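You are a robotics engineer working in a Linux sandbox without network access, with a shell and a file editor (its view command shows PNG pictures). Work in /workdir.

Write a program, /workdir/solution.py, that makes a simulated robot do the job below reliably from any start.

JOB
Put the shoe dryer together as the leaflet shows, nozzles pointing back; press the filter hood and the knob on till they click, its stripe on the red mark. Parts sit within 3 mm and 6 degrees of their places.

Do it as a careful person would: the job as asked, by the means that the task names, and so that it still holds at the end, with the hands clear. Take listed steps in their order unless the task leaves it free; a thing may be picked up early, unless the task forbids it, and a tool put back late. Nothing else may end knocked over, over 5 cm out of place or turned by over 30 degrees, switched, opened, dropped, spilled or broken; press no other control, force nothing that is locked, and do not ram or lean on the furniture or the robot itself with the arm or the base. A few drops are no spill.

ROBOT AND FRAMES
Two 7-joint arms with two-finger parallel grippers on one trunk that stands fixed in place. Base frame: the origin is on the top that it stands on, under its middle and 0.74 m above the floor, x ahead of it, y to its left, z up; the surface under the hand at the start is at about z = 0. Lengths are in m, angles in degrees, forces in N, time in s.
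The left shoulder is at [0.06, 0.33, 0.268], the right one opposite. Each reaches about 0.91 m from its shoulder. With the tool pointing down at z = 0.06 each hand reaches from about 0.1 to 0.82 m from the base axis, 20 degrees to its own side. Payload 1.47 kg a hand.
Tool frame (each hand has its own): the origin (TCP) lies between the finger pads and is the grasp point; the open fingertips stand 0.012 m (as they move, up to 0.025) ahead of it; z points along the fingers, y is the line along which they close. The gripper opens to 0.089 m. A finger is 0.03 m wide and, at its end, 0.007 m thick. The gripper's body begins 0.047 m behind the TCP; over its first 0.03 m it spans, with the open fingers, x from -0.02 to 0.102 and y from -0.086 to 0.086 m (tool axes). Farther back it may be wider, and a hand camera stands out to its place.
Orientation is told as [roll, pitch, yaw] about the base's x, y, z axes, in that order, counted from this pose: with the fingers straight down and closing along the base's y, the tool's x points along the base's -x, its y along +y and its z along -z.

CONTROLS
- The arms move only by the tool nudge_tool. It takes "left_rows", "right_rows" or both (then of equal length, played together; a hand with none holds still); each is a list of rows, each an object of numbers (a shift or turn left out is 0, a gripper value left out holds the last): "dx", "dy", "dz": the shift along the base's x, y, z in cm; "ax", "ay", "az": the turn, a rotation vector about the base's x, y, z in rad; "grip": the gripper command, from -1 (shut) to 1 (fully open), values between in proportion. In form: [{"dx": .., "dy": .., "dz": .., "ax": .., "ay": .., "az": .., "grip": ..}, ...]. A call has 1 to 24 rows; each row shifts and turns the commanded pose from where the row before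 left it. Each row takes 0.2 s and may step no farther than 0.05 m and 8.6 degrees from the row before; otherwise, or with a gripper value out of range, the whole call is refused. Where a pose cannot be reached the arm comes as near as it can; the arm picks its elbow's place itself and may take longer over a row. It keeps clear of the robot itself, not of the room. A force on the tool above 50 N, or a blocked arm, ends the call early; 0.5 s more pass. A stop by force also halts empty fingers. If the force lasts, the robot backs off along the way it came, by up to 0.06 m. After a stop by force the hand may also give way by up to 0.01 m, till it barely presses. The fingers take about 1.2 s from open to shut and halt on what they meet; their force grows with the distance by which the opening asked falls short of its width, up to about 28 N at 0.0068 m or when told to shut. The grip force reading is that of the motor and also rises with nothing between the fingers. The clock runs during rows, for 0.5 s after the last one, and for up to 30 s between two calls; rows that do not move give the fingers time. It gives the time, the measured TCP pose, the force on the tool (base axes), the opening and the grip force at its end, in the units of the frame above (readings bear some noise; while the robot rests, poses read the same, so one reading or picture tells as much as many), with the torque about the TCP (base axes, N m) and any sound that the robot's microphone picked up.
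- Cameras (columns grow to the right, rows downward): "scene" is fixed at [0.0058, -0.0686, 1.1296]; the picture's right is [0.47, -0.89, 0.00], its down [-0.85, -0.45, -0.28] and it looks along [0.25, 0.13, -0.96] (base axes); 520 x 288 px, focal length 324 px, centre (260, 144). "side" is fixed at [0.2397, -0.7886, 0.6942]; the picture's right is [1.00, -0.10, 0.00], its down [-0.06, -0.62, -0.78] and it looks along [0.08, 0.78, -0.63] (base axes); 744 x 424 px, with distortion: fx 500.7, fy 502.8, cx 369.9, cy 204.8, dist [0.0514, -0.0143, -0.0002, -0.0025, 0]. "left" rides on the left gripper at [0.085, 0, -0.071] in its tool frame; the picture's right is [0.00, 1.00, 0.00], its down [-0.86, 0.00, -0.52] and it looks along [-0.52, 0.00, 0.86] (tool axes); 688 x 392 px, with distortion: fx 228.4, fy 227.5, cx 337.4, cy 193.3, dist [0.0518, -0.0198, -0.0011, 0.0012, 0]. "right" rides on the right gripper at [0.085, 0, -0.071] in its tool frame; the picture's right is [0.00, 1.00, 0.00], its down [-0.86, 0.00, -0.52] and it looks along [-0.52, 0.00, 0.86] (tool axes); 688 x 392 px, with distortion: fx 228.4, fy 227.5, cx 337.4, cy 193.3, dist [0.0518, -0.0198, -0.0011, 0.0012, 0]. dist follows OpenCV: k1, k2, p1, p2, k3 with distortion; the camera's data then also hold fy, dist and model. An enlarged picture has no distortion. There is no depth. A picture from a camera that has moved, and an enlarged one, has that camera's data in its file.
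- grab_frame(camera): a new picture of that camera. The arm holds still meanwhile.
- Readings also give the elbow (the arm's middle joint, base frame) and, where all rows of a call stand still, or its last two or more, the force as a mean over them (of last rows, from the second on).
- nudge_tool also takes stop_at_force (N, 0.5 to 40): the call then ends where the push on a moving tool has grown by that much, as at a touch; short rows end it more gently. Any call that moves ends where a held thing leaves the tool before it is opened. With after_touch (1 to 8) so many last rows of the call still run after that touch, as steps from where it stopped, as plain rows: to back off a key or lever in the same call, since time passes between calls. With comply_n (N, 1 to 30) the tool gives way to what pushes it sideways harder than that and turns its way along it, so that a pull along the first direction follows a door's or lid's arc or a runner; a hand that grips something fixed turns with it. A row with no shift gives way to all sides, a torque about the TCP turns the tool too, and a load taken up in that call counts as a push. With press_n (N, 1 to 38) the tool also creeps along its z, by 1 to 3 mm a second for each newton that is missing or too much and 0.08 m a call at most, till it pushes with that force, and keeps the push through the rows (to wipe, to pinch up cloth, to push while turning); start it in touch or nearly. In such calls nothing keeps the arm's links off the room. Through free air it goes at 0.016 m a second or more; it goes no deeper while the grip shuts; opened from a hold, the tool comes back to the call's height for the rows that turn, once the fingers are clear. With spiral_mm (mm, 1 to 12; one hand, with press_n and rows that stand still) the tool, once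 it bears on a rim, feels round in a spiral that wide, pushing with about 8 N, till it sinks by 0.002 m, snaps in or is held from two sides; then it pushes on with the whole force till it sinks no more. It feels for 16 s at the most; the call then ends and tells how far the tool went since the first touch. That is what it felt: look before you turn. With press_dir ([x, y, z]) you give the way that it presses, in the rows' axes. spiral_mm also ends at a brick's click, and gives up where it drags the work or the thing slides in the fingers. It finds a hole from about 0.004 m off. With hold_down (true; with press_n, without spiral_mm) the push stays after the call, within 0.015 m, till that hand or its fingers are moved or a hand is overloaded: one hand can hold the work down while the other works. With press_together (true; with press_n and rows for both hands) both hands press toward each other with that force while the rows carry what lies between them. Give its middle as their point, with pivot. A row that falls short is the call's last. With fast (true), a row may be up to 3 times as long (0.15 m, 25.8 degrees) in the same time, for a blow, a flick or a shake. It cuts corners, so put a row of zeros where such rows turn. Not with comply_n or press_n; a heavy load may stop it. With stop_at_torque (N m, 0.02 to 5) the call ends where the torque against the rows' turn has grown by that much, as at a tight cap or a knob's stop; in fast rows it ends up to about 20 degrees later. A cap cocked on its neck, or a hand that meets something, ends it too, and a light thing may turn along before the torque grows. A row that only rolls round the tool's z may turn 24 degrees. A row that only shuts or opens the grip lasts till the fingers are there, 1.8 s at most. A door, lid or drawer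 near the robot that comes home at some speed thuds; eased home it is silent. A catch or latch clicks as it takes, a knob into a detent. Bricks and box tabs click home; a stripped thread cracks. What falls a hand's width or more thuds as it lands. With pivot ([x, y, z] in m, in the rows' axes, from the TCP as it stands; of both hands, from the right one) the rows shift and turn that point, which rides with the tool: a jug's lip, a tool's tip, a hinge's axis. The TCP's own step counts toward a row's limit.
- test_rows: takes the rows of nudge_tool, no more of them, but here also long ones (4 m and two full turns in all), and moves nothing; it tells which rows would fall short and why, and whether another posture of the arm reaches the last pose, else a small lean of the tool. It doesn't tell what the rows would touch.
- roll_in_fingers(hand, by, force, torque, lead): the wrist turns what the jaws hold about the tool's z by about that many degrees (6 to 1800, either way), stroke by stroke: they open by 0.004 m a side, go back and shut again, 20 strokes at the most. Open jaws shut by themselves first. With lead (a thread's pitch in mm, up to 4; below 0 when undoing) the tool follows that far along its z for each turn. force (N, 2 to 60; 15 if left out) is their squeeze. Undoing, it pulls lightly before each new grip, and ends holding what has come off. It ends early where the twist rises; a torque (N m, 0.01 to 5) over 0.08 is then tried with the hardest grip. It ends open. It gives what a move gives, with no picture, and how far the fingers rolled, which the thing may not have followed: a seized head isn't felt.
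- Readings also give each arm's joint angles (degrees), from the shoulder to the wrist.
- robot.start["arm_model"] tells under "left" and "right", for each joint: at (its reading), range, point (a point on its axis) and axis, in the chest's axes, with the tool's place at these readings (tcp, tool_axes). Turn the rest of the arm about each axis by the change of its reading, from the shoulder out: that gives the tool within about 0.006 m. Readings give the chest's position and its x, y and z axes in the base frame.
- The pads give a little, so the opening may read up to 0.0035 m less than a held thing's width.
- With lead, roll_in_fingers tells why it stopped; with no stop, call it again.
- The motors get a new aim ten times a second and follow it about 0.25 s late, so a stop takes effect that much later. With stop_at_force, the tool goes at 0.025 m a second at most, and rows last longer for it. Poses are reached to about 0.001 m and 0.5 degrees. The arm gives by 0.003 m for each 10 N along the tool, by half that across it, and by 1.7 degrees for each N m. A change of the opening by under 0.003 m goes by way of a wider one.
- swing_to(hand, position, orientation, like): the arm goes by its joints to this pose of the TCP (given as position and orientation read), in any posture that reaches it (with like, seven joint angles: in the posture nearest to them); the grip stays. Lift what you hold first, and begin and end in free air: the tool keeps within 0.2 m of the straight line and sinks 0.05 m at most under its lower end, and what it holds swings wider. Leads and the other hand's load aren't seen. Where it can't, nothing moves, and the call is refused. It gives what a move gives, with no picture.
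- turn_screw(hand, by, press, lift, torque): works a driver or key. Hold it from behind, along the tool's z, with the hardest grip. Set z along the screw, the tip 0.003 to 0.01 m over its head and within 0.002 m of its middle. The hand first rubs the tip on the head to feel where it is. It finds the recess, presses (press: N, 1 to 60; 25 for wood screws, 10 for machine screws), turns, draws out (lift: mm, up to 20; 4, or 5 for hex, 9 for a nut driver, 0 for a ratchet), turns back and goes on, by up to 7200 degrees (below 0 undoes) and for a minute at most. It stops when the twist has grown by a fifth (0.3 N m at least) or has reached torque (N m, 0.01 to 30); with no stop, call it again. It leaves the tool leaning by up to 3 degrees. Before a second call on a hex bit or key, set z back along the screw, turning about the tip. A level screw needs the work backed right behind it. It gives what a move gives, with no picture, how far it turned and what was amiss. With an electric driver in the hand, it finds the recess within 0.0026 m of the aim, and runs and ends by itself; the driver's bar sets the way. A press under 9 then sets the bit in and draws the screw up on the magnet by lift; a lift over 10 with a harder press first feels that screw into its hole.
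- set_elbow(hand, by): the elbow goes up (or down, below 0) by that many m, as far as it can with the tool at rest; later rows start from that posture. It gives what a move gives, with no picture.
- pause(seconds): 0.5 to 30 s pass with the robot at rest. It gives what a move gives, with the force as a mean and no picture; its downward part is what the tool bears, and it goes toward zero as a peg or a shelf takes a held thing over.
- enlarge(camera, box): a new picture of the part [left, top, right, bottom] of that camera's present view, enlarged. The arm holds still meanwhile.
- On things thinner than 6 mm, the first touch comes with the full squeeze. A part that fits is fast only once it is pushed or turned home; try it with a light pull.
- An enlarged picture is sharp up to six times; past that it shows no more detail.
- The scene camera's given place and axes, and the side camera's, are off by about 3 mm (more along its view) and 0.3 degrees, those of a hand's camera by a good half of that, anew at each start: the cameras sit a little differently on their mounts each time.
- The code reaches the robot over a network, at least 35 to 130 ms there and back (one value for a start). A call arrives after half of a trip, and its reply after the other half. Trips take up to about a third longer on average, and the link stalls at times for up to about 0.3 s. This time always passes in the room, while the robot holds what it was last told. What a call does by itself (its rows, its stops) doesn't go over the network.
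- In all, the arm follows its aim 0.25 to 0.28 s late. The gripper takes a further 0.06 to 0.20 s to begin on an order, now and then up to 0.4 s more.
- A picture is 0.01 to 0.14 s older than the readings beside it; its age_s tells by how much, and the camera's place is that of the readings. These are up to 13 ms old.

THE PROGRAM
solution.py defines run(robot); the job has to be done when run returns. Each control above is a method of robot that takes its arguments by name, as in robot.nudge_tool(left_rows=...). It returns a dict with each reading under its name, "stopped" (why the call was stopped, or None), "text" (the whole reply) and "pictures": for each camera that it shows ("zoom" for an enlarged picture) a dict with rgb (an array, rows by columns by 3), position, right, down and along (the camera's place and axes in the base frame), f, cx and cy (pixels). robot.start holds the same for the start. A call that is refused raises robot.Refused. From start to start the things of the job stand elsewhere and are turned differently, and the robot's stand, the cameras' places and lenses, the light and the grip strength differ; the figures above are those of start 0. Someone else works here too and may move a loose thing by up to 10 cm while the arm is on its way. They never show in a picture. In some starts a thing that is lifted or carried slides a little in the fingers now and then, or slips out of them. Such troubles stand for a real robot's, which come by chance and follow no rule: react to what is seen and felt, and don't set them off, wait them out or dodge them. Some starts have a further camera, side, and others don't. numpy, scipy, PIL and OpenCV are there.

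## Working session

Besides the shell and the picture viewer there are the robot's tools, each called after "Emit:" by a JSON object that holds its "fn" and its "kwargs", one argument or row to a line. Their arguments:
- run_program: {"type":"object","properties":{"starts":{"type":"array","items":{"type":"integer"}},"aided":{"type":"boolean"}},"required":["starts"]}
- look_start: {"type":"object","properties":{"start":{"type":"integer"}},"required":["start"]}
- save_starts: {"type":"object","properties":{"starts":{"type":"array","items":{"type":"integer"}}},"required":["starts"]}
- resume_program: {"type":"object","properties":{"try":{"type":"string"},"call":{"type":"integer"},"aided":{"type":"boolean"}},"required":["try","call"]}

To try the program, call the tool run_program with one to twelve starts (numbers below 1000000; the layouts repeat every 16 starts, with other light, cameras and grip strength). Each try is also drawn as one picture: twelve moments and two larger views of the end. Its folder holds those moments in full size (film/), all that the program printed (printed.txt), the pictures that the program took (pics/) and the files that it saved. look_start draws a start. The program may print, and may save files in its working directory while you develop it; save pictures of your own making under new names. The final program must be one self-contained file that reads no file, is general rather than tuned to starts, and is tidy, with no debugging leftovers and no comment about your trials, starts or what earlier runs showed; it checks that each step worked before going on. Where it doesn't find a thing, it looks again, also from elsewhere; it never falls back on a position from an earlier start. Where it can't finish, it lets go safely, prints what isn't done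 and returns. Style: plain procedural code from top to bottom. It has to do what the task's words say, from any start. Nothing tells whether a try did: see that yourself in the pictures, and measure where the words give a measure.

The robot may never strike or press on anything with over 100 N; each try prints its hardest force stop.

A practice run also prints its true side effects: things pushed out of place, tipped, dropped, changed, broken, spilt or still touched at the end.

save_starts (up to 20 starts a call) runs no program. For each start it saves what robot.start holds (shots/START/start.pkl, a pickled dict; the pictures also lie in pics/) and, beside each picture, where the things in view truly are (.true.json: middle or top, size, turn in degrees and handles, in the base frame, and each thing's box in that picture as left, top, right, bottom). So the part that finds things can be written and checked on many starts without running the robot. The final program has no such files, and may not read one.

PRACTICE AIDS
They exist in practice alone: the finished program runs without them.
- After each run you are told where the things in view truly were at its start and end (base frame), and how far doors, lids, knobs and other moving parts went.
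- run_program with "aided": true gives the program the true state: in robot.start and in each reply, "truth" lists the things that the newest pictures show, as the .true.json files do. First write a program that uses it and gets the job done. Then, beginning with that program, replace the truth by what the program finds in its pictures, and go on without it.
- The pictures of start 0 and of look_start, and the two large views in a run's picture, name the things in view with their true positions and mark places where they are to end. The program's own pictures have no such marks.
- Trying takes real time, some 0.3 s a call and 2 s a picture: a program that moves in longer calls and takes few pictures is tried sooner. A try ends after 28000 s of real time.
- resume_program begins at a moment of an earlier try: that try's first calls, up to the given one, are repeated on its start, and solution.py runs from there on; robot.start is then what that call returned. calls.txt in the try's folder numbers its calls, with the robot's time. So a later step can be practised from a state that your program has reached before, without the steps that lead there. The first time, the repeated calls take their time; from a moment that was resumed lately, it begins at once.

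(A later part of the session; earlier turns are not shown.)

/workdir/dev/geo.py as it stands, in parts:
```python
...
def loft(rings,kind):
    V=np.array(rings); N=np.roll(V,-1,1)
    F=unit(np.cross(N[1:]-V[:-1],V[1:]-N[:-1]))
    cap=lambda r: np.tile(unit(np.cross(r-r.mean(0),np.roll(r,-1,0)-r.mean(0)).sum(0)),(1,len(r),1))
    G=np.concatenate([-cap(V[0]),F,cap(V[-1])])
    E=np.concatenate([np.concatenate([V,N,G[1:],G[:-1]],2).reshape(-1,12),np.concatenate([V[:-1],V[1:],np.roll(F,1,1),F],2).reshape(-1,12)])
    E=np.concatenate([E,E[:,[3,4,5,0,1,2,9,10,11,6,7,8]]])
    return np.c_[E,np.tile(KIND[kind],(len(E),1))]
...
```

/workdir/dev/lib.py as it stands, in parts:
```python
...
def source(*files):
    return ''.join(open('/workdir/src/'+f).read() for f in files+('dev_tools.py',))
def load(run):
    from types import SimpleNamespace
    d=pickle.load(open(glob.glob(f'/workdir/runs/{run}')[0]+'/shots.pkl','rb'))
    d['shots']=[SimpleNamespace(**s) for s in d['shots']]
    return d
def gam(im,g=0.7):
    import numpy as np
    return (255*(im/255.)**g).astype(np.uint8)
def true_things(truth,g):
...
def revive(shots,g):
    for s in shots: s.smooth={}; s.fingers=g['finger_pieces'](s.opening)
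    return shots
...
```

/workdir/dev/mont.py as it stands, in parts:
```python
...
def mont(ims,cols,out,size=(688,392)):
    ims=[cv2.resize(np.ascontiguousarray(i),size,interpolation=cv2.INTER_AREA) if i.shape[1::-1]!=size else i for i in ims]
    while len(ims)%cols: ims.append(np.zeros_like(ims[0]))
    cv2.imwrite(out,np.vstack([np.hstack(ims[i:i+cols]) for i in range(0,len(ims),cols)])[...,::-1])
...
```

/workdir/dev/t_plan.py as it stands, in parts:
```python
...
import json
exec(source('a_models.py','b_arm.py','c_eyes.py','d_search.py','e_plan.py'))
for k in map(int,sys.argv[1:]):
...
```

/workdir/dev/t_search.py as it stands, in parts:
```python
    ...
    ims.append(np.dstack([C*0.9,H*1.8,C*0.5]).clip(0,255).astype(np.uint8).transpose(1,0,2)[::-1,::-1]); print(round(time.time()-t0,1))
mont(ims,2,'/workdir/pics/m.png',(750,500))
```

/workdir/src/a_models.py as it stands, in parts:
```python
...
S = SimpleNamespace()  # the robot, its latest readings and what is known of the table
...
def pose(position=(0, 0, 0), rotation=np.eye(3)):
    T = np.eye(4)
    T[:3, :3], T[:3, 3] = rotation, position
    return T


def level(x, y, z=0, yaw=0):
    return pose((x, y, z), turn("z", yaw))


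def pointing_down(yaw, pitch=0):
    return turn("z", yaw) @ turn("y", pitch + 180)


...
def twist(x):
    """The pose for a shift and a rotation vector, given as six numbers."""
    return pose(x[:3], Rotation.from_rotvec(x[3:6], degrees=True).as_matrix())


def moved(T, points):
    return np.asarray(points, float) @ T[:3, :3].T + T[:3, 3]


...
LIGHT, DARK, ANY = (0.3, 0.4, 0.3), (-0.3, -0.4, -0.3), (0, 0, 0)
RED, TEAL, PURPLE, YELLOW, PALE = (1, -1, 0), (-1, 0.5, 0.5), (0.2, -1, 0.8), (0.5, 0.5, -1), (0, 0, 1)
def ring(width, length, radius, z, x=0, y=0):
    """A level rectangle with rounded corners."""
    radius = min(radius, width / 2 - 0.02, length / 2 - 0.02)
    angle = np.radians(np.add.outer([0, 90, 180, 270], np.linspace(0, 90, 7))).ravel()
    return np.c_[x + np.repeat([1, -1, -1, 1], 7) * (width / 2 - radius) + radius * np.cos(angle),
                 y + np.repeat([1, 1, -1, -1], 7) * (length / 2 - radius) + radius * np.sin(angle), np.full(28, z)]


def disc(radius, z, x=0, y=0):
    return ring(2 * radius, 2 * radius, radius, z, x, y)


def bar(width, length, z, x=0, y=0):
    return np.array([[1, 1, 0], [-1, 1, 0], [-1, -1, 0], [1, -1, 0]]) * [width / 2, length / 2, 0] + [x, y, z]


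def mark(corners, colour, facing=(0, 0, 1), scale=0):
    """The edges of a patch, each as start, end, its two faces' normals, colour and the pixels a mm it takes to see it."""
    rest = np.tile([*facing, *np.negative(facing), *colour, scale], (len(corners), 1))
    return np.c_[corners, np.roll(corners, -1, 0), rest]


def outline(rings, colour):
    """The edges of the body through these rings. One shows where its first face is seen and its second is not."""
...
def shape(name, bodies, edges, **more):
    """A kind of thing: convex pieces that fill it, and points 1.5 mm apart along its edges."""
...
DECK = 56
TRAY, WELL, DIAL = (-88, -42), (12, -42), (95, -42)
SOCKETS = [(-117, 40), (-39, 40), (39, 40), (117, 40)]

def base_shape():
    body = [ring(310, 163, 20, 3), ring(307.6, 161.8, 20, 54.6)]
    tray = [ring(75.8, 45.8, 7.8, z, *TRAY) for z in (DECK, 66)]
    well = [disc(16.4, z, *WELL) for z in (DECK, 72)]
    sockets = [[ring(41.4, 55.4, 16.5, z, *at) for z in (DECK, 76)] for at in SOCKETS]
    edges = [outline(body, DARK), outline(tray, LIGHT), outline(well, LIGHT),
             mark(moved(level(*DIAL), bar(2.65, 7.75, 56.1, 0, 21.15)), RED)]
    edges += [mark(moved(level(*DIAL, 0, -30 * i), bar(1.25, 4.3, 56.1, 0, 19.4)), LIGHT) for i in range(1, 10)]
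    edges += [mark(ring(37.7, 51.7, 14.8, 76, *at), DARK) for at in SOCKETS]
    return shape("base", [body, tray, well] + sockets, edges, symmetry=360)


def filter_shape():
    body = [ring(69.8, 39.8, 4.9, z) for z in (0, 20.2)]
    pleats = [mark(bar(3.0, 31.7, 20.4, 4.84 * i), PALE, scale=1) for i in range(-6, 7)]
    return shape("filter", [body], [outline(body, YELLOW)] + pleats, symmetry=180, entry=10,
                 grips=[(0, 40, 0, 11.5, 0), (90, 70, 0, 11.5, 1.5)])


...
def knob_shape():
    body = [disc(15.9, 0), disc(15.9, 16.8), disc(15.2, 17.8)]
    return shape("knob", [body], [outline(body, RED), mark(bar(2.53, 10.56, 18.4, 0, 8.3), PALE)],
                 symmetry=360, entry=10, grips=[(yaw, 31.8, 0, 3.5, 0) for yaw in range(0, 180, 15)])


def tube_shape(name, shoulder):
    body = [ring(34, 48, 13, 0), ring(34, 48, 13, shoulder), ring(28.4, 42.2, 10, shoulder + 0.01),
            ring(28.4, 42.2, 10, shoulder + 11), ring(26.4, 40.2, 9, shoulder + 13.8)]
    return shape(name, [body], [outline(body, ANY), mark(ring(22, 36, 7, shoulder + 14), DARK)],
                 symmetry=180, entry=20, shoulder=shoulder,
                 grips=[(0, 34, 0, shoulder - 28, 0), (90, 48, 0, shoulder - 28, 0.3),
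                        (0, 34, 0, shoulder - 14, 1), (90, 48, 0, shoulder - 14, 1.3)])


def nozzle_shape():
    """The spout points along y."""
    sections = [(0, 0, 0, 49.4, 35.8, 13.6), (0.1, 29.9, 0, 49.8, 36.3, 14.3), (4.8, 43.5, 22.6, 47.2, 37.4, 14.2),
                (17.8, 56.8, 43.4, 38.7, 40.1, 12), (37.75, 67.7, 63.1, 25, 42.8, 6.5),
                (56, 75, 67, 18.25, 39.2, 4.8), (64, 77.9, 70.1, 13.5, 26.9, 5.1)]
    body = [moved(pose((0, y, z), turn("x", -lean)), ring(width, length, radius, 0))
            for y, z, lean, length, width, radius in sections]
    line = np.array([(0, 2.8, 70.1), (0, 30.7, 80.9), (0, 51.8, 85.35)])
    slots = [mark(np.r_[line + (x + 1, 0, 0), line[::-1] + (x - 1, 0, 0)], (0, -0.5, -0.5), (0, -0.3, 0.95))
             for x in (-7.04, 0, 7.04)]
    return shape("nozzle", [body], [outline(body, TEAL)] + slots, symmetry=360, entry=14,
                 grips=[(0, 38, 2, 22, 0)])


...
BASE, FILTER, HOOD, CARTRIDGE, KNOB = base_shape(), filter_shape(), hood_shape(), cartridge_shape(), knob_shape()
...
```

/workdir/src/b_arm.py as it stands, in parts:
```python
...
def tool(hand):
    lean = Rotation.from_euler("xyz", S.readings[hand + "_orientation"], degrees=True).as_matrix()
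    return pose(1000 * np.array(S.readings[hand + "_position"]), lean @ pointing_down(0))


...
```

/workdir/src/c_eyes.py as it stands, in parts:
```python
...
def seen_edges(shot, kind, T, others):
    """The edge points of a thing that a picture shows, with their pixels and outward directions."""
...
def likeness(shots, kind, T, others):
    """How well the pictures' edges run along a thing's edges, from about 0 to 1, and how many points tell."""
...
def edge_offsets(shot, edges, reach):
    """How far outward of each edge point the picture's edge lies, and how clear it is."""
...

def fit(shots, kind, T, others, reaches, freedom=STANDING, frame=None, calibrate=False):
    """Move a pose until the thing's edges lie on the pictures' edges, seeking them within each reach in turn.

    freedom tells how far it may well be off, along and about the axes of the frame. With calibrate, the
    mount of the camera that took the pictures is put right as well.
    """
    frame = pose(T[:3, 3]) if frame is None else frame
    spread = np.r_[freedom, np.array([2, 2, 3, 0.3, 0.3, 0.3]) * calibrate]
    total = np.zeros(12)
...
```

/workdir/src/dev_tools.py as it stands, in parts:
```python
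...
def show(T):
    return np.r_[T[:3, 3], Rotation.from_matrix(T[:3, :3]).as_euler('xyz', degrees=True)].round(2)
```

```bash
cd /workdir; cat > dev/t_cal.py <<'E'
from lib import *
exec(source('a_models.py','b_arm.py','c_eyes.py','d_search.py'))
d=load(sys.argv[1]); sh=revive(d['shots'],globals()); TT=true_things(d['truth'],globals())
S.mount_error=d['error']
B=[T for k,T in TT if k is BASE][0]
def others(s):
    return [SimpleNamespace(kind=k,pose=T) for k,T in true_things(s.truth,globals()) if k is not BASE]
use=[s for s in sh if s.tag=='calibrate' or s.tag.startswith('insert')]
B=fit([s for s in use if s.tag=='calibrate'],BASE,B,[],(3,2,1.5))
for s in use:
    T=fit([s],BASE,B,others(s),(3,2,1.5,1)); e=seen_edges(s,BASE,T,others(s)); off,cl=edge_offsets(s,e,1)
    T6=fit([s],BASE,B,others(s),(3,2,1.5,1),(30,30,30,0,0,30))
    print(s.index,s.hand[0],s.tag[:12],'f %.0f'%s.f,'h %.0f'%s.camera[2,3],'yaw %.0f'%show(s.tool@pose(rotation=pointing_down(0).T))[5],(T[:3,3]-B[:3,3])[:2],show(inv(B)@T)[5],'z-free',(T6[:3,3]-B[:3,3]),e.count,'res %.2f'%np.median(abs(off[cl>.5])))
def draw(s,kind,T,oth,im=None):
    im=gam(s.rgb).copy() if im is None else im
    e=seen_edges(s,kind,T,oth)
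    for p in e.pixels: cv2.circle(im,tuple((p*16).astype(int).tolist()),8,(255,0,255),-1,cv2.LINE_AA,4)
    return im
mont([draw(sh[i],BASE,B,others(sh[i])) for i in map(int,sys.argv[2:])],2,'/workdir/pics/m.png',(688,389))
E
cd dev; python t_cal.py 010_start4 12 14 22 23 27 28
```

```text
12 l calibrate f 617 h 397 yaw -180 [-0.13  0.02] -0.03 z-free [-0.11  0.03  0.1 ] 1368 res 0.16
13 l calibrate f 351 h 312 yaw 100 [-0.19  0.04] -0.0 z-free [-0.19  0.04  0.03] 1467 res 0.37
14 l calibrate f 333 h 313 yaw -100 [-0.12 -0.3 ] 0.06 z-free [ 0.02 -0.33  0.77] 1467 res 0.47
15 l calibrate f 436 h 264 yaw -180 [-0.02  0.2 ] 0.05 z-free [-0.26  0.11 -0.26] 1397 res 0.34
16 r calibrate f 609 h 398 yaw 180 [0.1  0.03] 0.01 z-free [ 0.1   0.03 -0.03] 1360 res 0.13
17 r calibrate f 351 h 313 yaw 100 [ 0.1  -0.17] -0.01 z-free [ 0.1  -0.16 -0.05] 1467 res 0.30
18 r calibrate f 333 h 313 yaw -100 [ 0.26 -0.18] 0.03 z-free [ 0.3  -0.12  0.33] 1468 res 0.31
19 r calibrate f 436 h 265 yaw 180 [-0.02 -0.05] -0.02 z-free [-0.21 -0.11 -0.22] 1402 res 0.23
22 l insert filte f 214 h 198 yaw 94 [-0.65  0.91] -0.08 z-free [-0.66  0.9   0.63] 473 res 0.30
23 l insert filte f 390 h 198 yaw 94 [-0.79  0.69] -0.13 z-free [-0.78  0.64  0.14] 349 res 0.13
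27 r insert filte f 214 h 217 yaw 94 [-0.3   0.04] 0.1 z-free [-0.35  0.07  0.19] 506 res 0.17
28 r insert filte f 349 h 217 yaw 94 [-1.13  0.49] -0.88 z-free [-0.97  0.52 -0.38] 274 res 0.27
32 r insert cartr f 214 h 212 yaw -51 [-0.05 -0.3 ] 0.08 z-free [ 0.08 -0.1  -0.42] 665 res 0.34
33 r insert cartr f 403 h 212 yaw -51 [-0.42  0.02] 0.03 z-free [-0.15  0.03 -0.4 ] 418 res 0.23
37 l insert knob f 214 h 189 yaw 124 [-0.91  0.27] 0.18 z-free [-0.81  0.29 -0.21] 791 res 0.29
38 l insert knob f 406 h 189 yaw 124 [-0.71  0.15] -0.01 z-free [-0.87  0.31 -0.33] 355 res 0.17
42 l insert long  f 214 h 292 yaw -84 [-0.4   0.38] -0.01 z-free [-0.37  0.36  0.14] 557 res 0.20
43 l insert long  f 317 h 292 yaw -84 [-0.44 -0.42] -0.02 z-free [-0.31 -0.36  0.58] 276 res 0.14
```

View /workdir/pics/m.png

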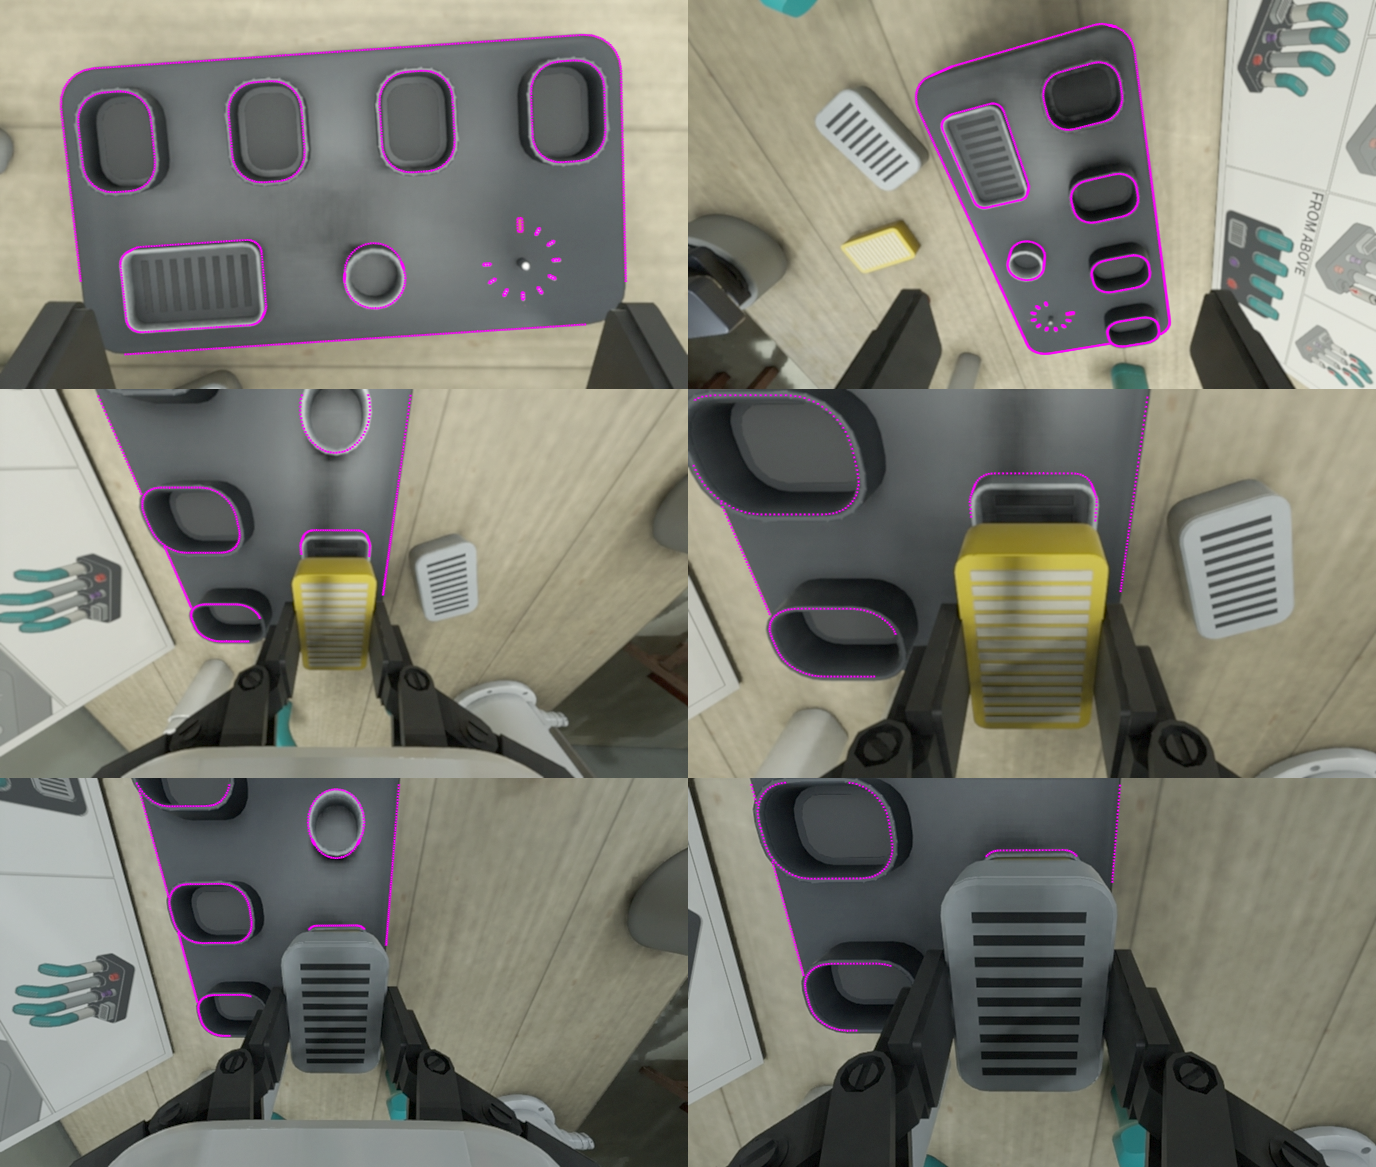

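```bash
cd /workdir; cat > dev/g_base5.py <<'E'
# refine base geometry on shots of real runs
import geo
from geo import *
import lib,sys
from types import SimpleNamespace
G={}; exec(lib.source('a_models.py','b_arm.py','c_eyes.py','d_search.py'),G)
def model(p):
    E=[]
    tw,tl,tr=p['tick']
    for k in range(1,10): E.append(mark(bar(tw,tl,56.1,95,-42,-30*k,tr),'light'))
    E.append(mark(bar(p['red'][0],p['red'][1],56.1,95,-42,0,p['red'][2]),'red'))
    x,y,r,ri,z=p['well']; E+=[mark(disc(r,z,x,y),'light'),mark(disc(ri,z,x,y),'dark')]
    x,y,w,l,r,t,z=p['tray']; E+=[mark(ring(w,l,r,z,x,y,7),'light'),mark(ring(w-2*t,l-2*t,r-t,z,x,y,7),'dark')]
    x0,y,sp,w,l,r,t,z=p['sock']
    for k in range(4): E+=[mark(ring(w,l,r,z,x0+(k-1.5)*sp,y,7),'light'),mark(ring(w-2*t,l-2*t,r-t,z,x0+(k-1.5)*sp,y,7),'dark')]
    x,y,w,l,r,c,z,z0=p['body']; E.append(loft([ring(w,l,r,z0,x,y,7),ring(w,l,r,z,x,y,7),ring(w-2*c,l-2*c,r-c,56,x,y,7)],'dark'))
    return np.concatenate(E)
d=[s for s in load('007_start4') if s['tag'] in('base','shaft','tray','sock')]
for s in d: s['m']='m4'; s['p']='p4'
a=load('005_start2')[:28]
for s in a: s['m']='ml'; s['p']='p2'
b=[s for s in load('006_start2') if s['tag'] in('well','tray','sock')]
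for s in b: s['m']='mr'; s['p']='p2'
par=pickle.load(open('base_par4.pkl','rb'))
par.update(well=(12,-42,16.4,14.6,72),tray=(-88,-42,75.8,45.8,7.8,1.5,66),sock=(0,40,78,41.4,55.4,16.5,1.85,76),body=(0,0,310,164,20,1.5,54.5,1.5))
par=fit(model,par,['tick','red','well','tray','p4','m4','p2','ml','mr','sock','body'],a+b+d,[5,4,3],minresp=1.5)
E
cd dev; time python g_base5.py | tail -2
cat > t_held.py <<'E'
from lib import *
exec(source('a_models.py','b_arm.py','c_eyes.py','d_search.py'))
d=load('010_start4'); sh=revive(d['shots'],globals()); S.mount_error=d['error']
T0=fit([sh[26]],HOOD,level(222,95.8,0,114.4),[],(3,1.5,1)); held=inv(sh[26].tool)@T0
s=sh[28]; pads=s.tool@level(0,0,12); T=s.tool@held
for x in (-8,0,8):
  for z in(0,8):
    for a in(-12,0,12):
        U=fit([s],HOOD,pads@twist([x,0,z,0,a,0])@inv(pads)@T,[],(8,5,3,1.5,1),(6,1,6,1,10,2),pads)
        print(x,z,a,show(inv(pads)@U@inv(T)@pads),'%.2f'%likeness([s],HOOD,U,[])[0])
E
python t_held.py | sort -k11 -r | awk '{print}' | head -18
```

```text
 0.59 0.71 1.2  1.7  1.59 0.63 2.05 1.14 0.76 0.96]
{'tick': [1.32, 4.3, 19.46], 'red': [2.7, 7.82, 21.17], 'well': [12.05, -41.93, 16.61, 14.49, 71.98], 'tray': [-87.77, -42.01, 76.26, 46.34, 8.13, 1.77, 65.89], 'p4': [380.55, -9.86, -85.98], 'm4': [-1.07, 0.41, -0.89, 2.37, -2.55, 1.66], 'p2': [350.47, -4.89, -89.96], 'ml': [1.71, -0.42, -3.88, -0.05, -2.45, 2.22], 'mr': [0.51, -0.5, -1.89, -2.31, 2.39, -2.81], 'sock': [0.03, 39.85, 77.86, 40.78, 54.77, 16.52, 1.53, 75.78], 'body': [0.07, -0.03, 308.27, 162.56, 21.39, 1.75, 53.74, 6.82]}
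-8 8 0 [ 0.54  0.77 -3.18  0.63  7.63  0.9 ] 0.60
0 8 -12 [  0.48  -0.34  10.24   0.04 -17.21   0.2 ] 0.35
8 8 0 [ 0.32  0.08 13.12 -0.02 -5.22  0.12] 0.65
8 8 -12 [ 0.28 -1.99 13.17 -0.12 -5.28 -0.32] 0.65
-8 0 -12 [-20.19   0.36  10.77  -0.22 -25.8    0.1 ] 0.41
8 0 0 [  0.64  -0.4   10.07   0.02 -16.88   0.18] 0.35
8 0 -12 [  0.56  -0.33  10.13   0.04 -17.07   0.19] 0.35
-8 8 -12 [ -4.15  -0.64   5.74   0.07 -10.8    0.28] 0.31
0 0 12 [ 0.96  0.46 -1.36  0.45 12.95  0.65] 0.28
8 8 12 [ 7.45 -0.54  8.66 -0.13  9.04 -0.41] 0.20
8 0 12 [-0.42 -0.51  8.27 -0.12  7.61 -0.33] 0.29
0 8 12 [-1.07 -0.49  8.83 -0.05  7.33 -0.37] 0.28
0 8 0 [-0.66 -0.71  5.37 -0.02  1.14  0.15] 0.91
0 0 0 [-0.65 -0.71  5.36 -0.02  1.14  0.15] 0.91
0 0 -12 [-0.65 -0.71  5.37 -0.03  1.14  0.15] 0.91
-8 8 12 [-1.63 -0.62  1.23  0.26 11.54  0.27] 0.27
-8 0 12 [-3.48 -0.18 -2.49  0.04 16.63  0.07] 0.25
-8 0 0 [-7.84 -0.69  4.03  0.07  1.27  0.22] 0.73
real	0m24.738s
user	0m29.942s
sys	0m1.099s
```

```bash
cd /workdir/src
python - <<'E'
s=open('a_models.py').read()
a=s.index('def base_shape'); b=s.index('def filter_shape')
s=s[:a]+'''def base_shape():
    body = [ring(308.4, 162.6, 21.4, 4), ring(308.4, 162.6, 21.4, 53.8), ring(305, 159.2, 19.7, DECK)]
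    bodies, edges = [body], [outline(body, DARK), mark(moved(level(*DIAL), bar(2.7, 7.8, DECK, 0, 21.2)), RED)]
    edges += [mark(moved(level(*DIAL, 0, -30 * i), bar(1.3, 4.3, DECK, 0, 19.4)), LIGHT) for i in range(1, 10)]
    collars = [(TRAY, 76.2, 46.3, 8.1, 1.8, 66), (WELL, 33.2, 33.2, 16.6, 2.1, 72)]
    for at, width, length, radius, wall, top in collars + [(at, 40.8, 54.8, 16.5, 1.55, 76) for at in SOCKETS]:
        bodies.append([ring(width, length, radius, z, *at) for z in (DECK, top)])
        edges += [mark(bodies[-1][1], LIGHT), mark(ring(width - 2 * wall, length - 2 * wall, radius - wall, top, *at), DARK)]
    return shape("base", bodies, edges, symmetry=360)


'''+s[b:]
s=s.replace('''[(0, 34, 0, shoulder - 28, 0), (90, 48, 0, shoulder - 28, 0.3),
                        (0, 34, 0, shoulder - 14, 1), (90, 48, 0, shoulder - 14, 1.3)]''','''[(90, 34, 0, shoulder - 28, 0), (0, 48, 0, shoulder - 28, 0.3),
                        (90, 34, 0, shoulder - 14, 1.5), (0, 48, 0, shoulder - 14, 1.8)]''')
s=s.replace("grips=[(0, 38, 2, 22, 0)]","grips=[(90, 38, 2, 22, 0)]").replace("(yaw, 31.8, 0, 3.5, 0)","(yaw, 34, 0, 3.5, 0)")
open('a_models.py','w').write(s)
E
cd ../dev; (python t_plan.py 0 1 2 3 4 5 6 7 > /tmp/a.txt &) ; python t_plan.py 8 9 10 11 12 13 14 15 > /tmp/b.txt; sleep 5; cat /tmp/a.txt /tmp/b.txt | sed 's/zzle://g; s/tube://g'; grep travel ../runs/010_start4/printed.txt | cut -c1-110 | sed -n '8,26p'
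```

```text
0 lter:r4/0/40 hood:l8/20/53 idge:r2/-10/25 knob:r2/-10/34 r0/0/34 l0/0/34 l0/0/48 r1/0/48 l1/0/38 l0/0/38 NONE NONE 3
1 lter:l2/0/40 hood:NONE idge:l0/0/25 knob:l2/10/34 r0/0/34 l0/0/34 l0/0/48 r4/0/48 r0/0/38 r3/0/38 l1/10/38 NONE 4
2 lter:l8/-30/70 hood:NONE idge:l0/0/25 knob:r0/0/34 r0/0/34 l0/0/34 r1/0/48 l5/-20/48 l0/0/38 r0/0/38 l0/0/38 r12/30/38 3
3 lter:l0/0/40 hood:l19/20/83 idge:r0/0/25 knob:r3/-10/34 r0/0/34 l0/0/34 l1/0/48 r2/10/48 l0/0/38 r0/0/38 r0/0/38 NONE 4
4 lter:l0/0/40 hood:NONE idge:r0/0/25 knob:l0/0/34 l0/0/34 l2/0/34 l0/0/48 r1/0/48 l0/0/38 r1/0/38 r1/0/38 l36/-30/38 4
5 lter:l1/0/40 hood:l9/-20/53 idge:l1/0/25 knob:l4/0/34 l0/0/34 r5/-30/34 r0/0/48 l2/0/48 r1/0/38 r3/10/38 l1/0/38 NONE 4
6 lter:l0/0/40 hood:r10/20/53 idge:r1/-10/25 knob:r1/-10/34 l0/0/34 r0/0/34 l0/0/48 r2/-10/48 r0/0/38 r0/0/38 l0/0/38 l8/-20/38 4
7 lter:l2/0/70 hood:l10/30/53 idge:r0/0/25 knob:l2/0/34 l0/0/34 r0/0/34 r0/0/48 l4/-20/48 l1/0/38 r1/0/38 r2/0/38 l10/-30/38 4
8 lter:r2/0/40 hood:l8/-20/53 idge:l1/0/25 knob:r0/0/34 l0/0/34 NONE l3/0/48 NONE l1/0/38 r0/0/38 l0/0/38 NONE 3
9 lter:l1/0/40 hood:NONE idge:r0/0/25 knob:l2/0/34 l0/0/34 r0/0/34 l0/0/48 r1/0/48 l0/0/38 r0/0/38 NONE r11/-30/38 3
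10 lter:l0/0/40 hood:NONE idge:l1/0/25 knob:r0/0/34 l0/0/34 r1/0/34 r1/0/48 l4/-20/48 r1/0/38 l2/0/38 l2/0/38 NONE 3
11 lter:r5/0/40 hood:l5/0/53 idge:l3/-10/25 knob:r2/0/34 l0/0/34 r0/0/34 r0/0/48 l1/0/48 r0/0/38 l0/0/38 r1/0/38 NONE 3
12 lter:l0/0/40 hood:l8/-10/53 idge:r4/-20/25 knob:r1/-10/34 l1/0/34 r1/0/34 l0/0/48 l2/0/48 l1/0/38 r1/0/38 l1/0/38 NONE 3
13 lter:l1/0/40 hood:l8/-20/53 idge:r0/0/25 knob:l3/0/34 l1/-10/34 r4/-20/34 l0/0/48 r0/0/48 r0/0/38 l1/0/38 r1/0/38 NONE 3
14 lter:l0/0/40 hood:NONE idge:r0/0/25 knob:l7/-10/34 l0/0/34 r0/0/34 l0/0/48 r1/0/48 l0/0/38 r0/0/38 r0/0/38 l11/-30/38 3
15 lter:l2/10/40 hood:NONE idge:r0/0/25 knob:r0/0/34 l0/0/34 r0/0/34 l0/0/48 r0/0/48 l2/0/38 r2/0/38 NONE NONE 4
[26 41s]   travel right h 444 stops 1 hit 0 [ 25. -47.  13. 127.  -6.  77.  36.]
[29 46s]   travel right h 399 stops 1 hit 800 [ 68. -17.  17. 105. -11. 111. 141.]
[32 50s]   travel right h 400 stops 1 hit 200 [-20. -40.  -5. 119.  -3. 101. -24.]
[34 56s]   travel left h 415 stops 1 hit 0 [ -0. -13.  -6. 103.  -0.  80.  -6.]
[37 59s]   travel left h 414 stops 1 hit 0 [-27.   1.  60.  88.  -7.  83.  33.]
[40 63s]   travel left h 415 stops 1 hit 0 [-20. -40.  -5. 119.  -3. 101. -24.]
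[42 67s]   travel right h 415 stops 1 hit 0 [ -0. -13.  -6. 102.  -0.  80.  -6.]
[45 69s]   travel right h 415 stops 1 hit 0 [-23.   1.  56.  88.  -7.  83.  33.]
[48 73s]   travel right h 415 stops 1 hit 0 [-20. -40.  -5. 119.  -3. 101. -24.]
[50 76s]   travel left h 296 stops 1 hit 0 [ 46. -14.   9. 126. -22.  55.  66.]
[53 108s]   travel left h 242 stops 1 hit 0 [ 44.  13.   9.  99.  -2.  68. -27.]
[56 113s]   travel left h 241 stops 1 hit 0 [ 30.  -9.   8. 124.   1.  65. 117.]
[59 118s]   travel left h 284 stops 1 hit 0 [35. 20.  1. 80.  5. 87. 36.]
[64 125s]   travel left h 258 stops 1 hit 0 [-20. -40.  -5. 119.  -3. 101. -24.]
[67 132s]   travel right h 297 stops 1 hit 0 [ 43. -18.  10. 130. -21.  54.  63.]
[70 135s]   travel right h 242 stops 1 hit 0 [ 26. -12.   9. 127.   2.  65. 114.]
[73 138s]   travel right h 242 stops 1 hit 0 [ 50.   9.  -0. 103.   0.  68. -30.]
[76 143s]   travel right h 285 stops 1 hit 0 [38. 18. -4. 84.  7. 87. 33.]
[81 150s]   travel right h 259 stops 1 hit 0 [-20. -40.  -5. 119.  -3. 101. -24.]
```

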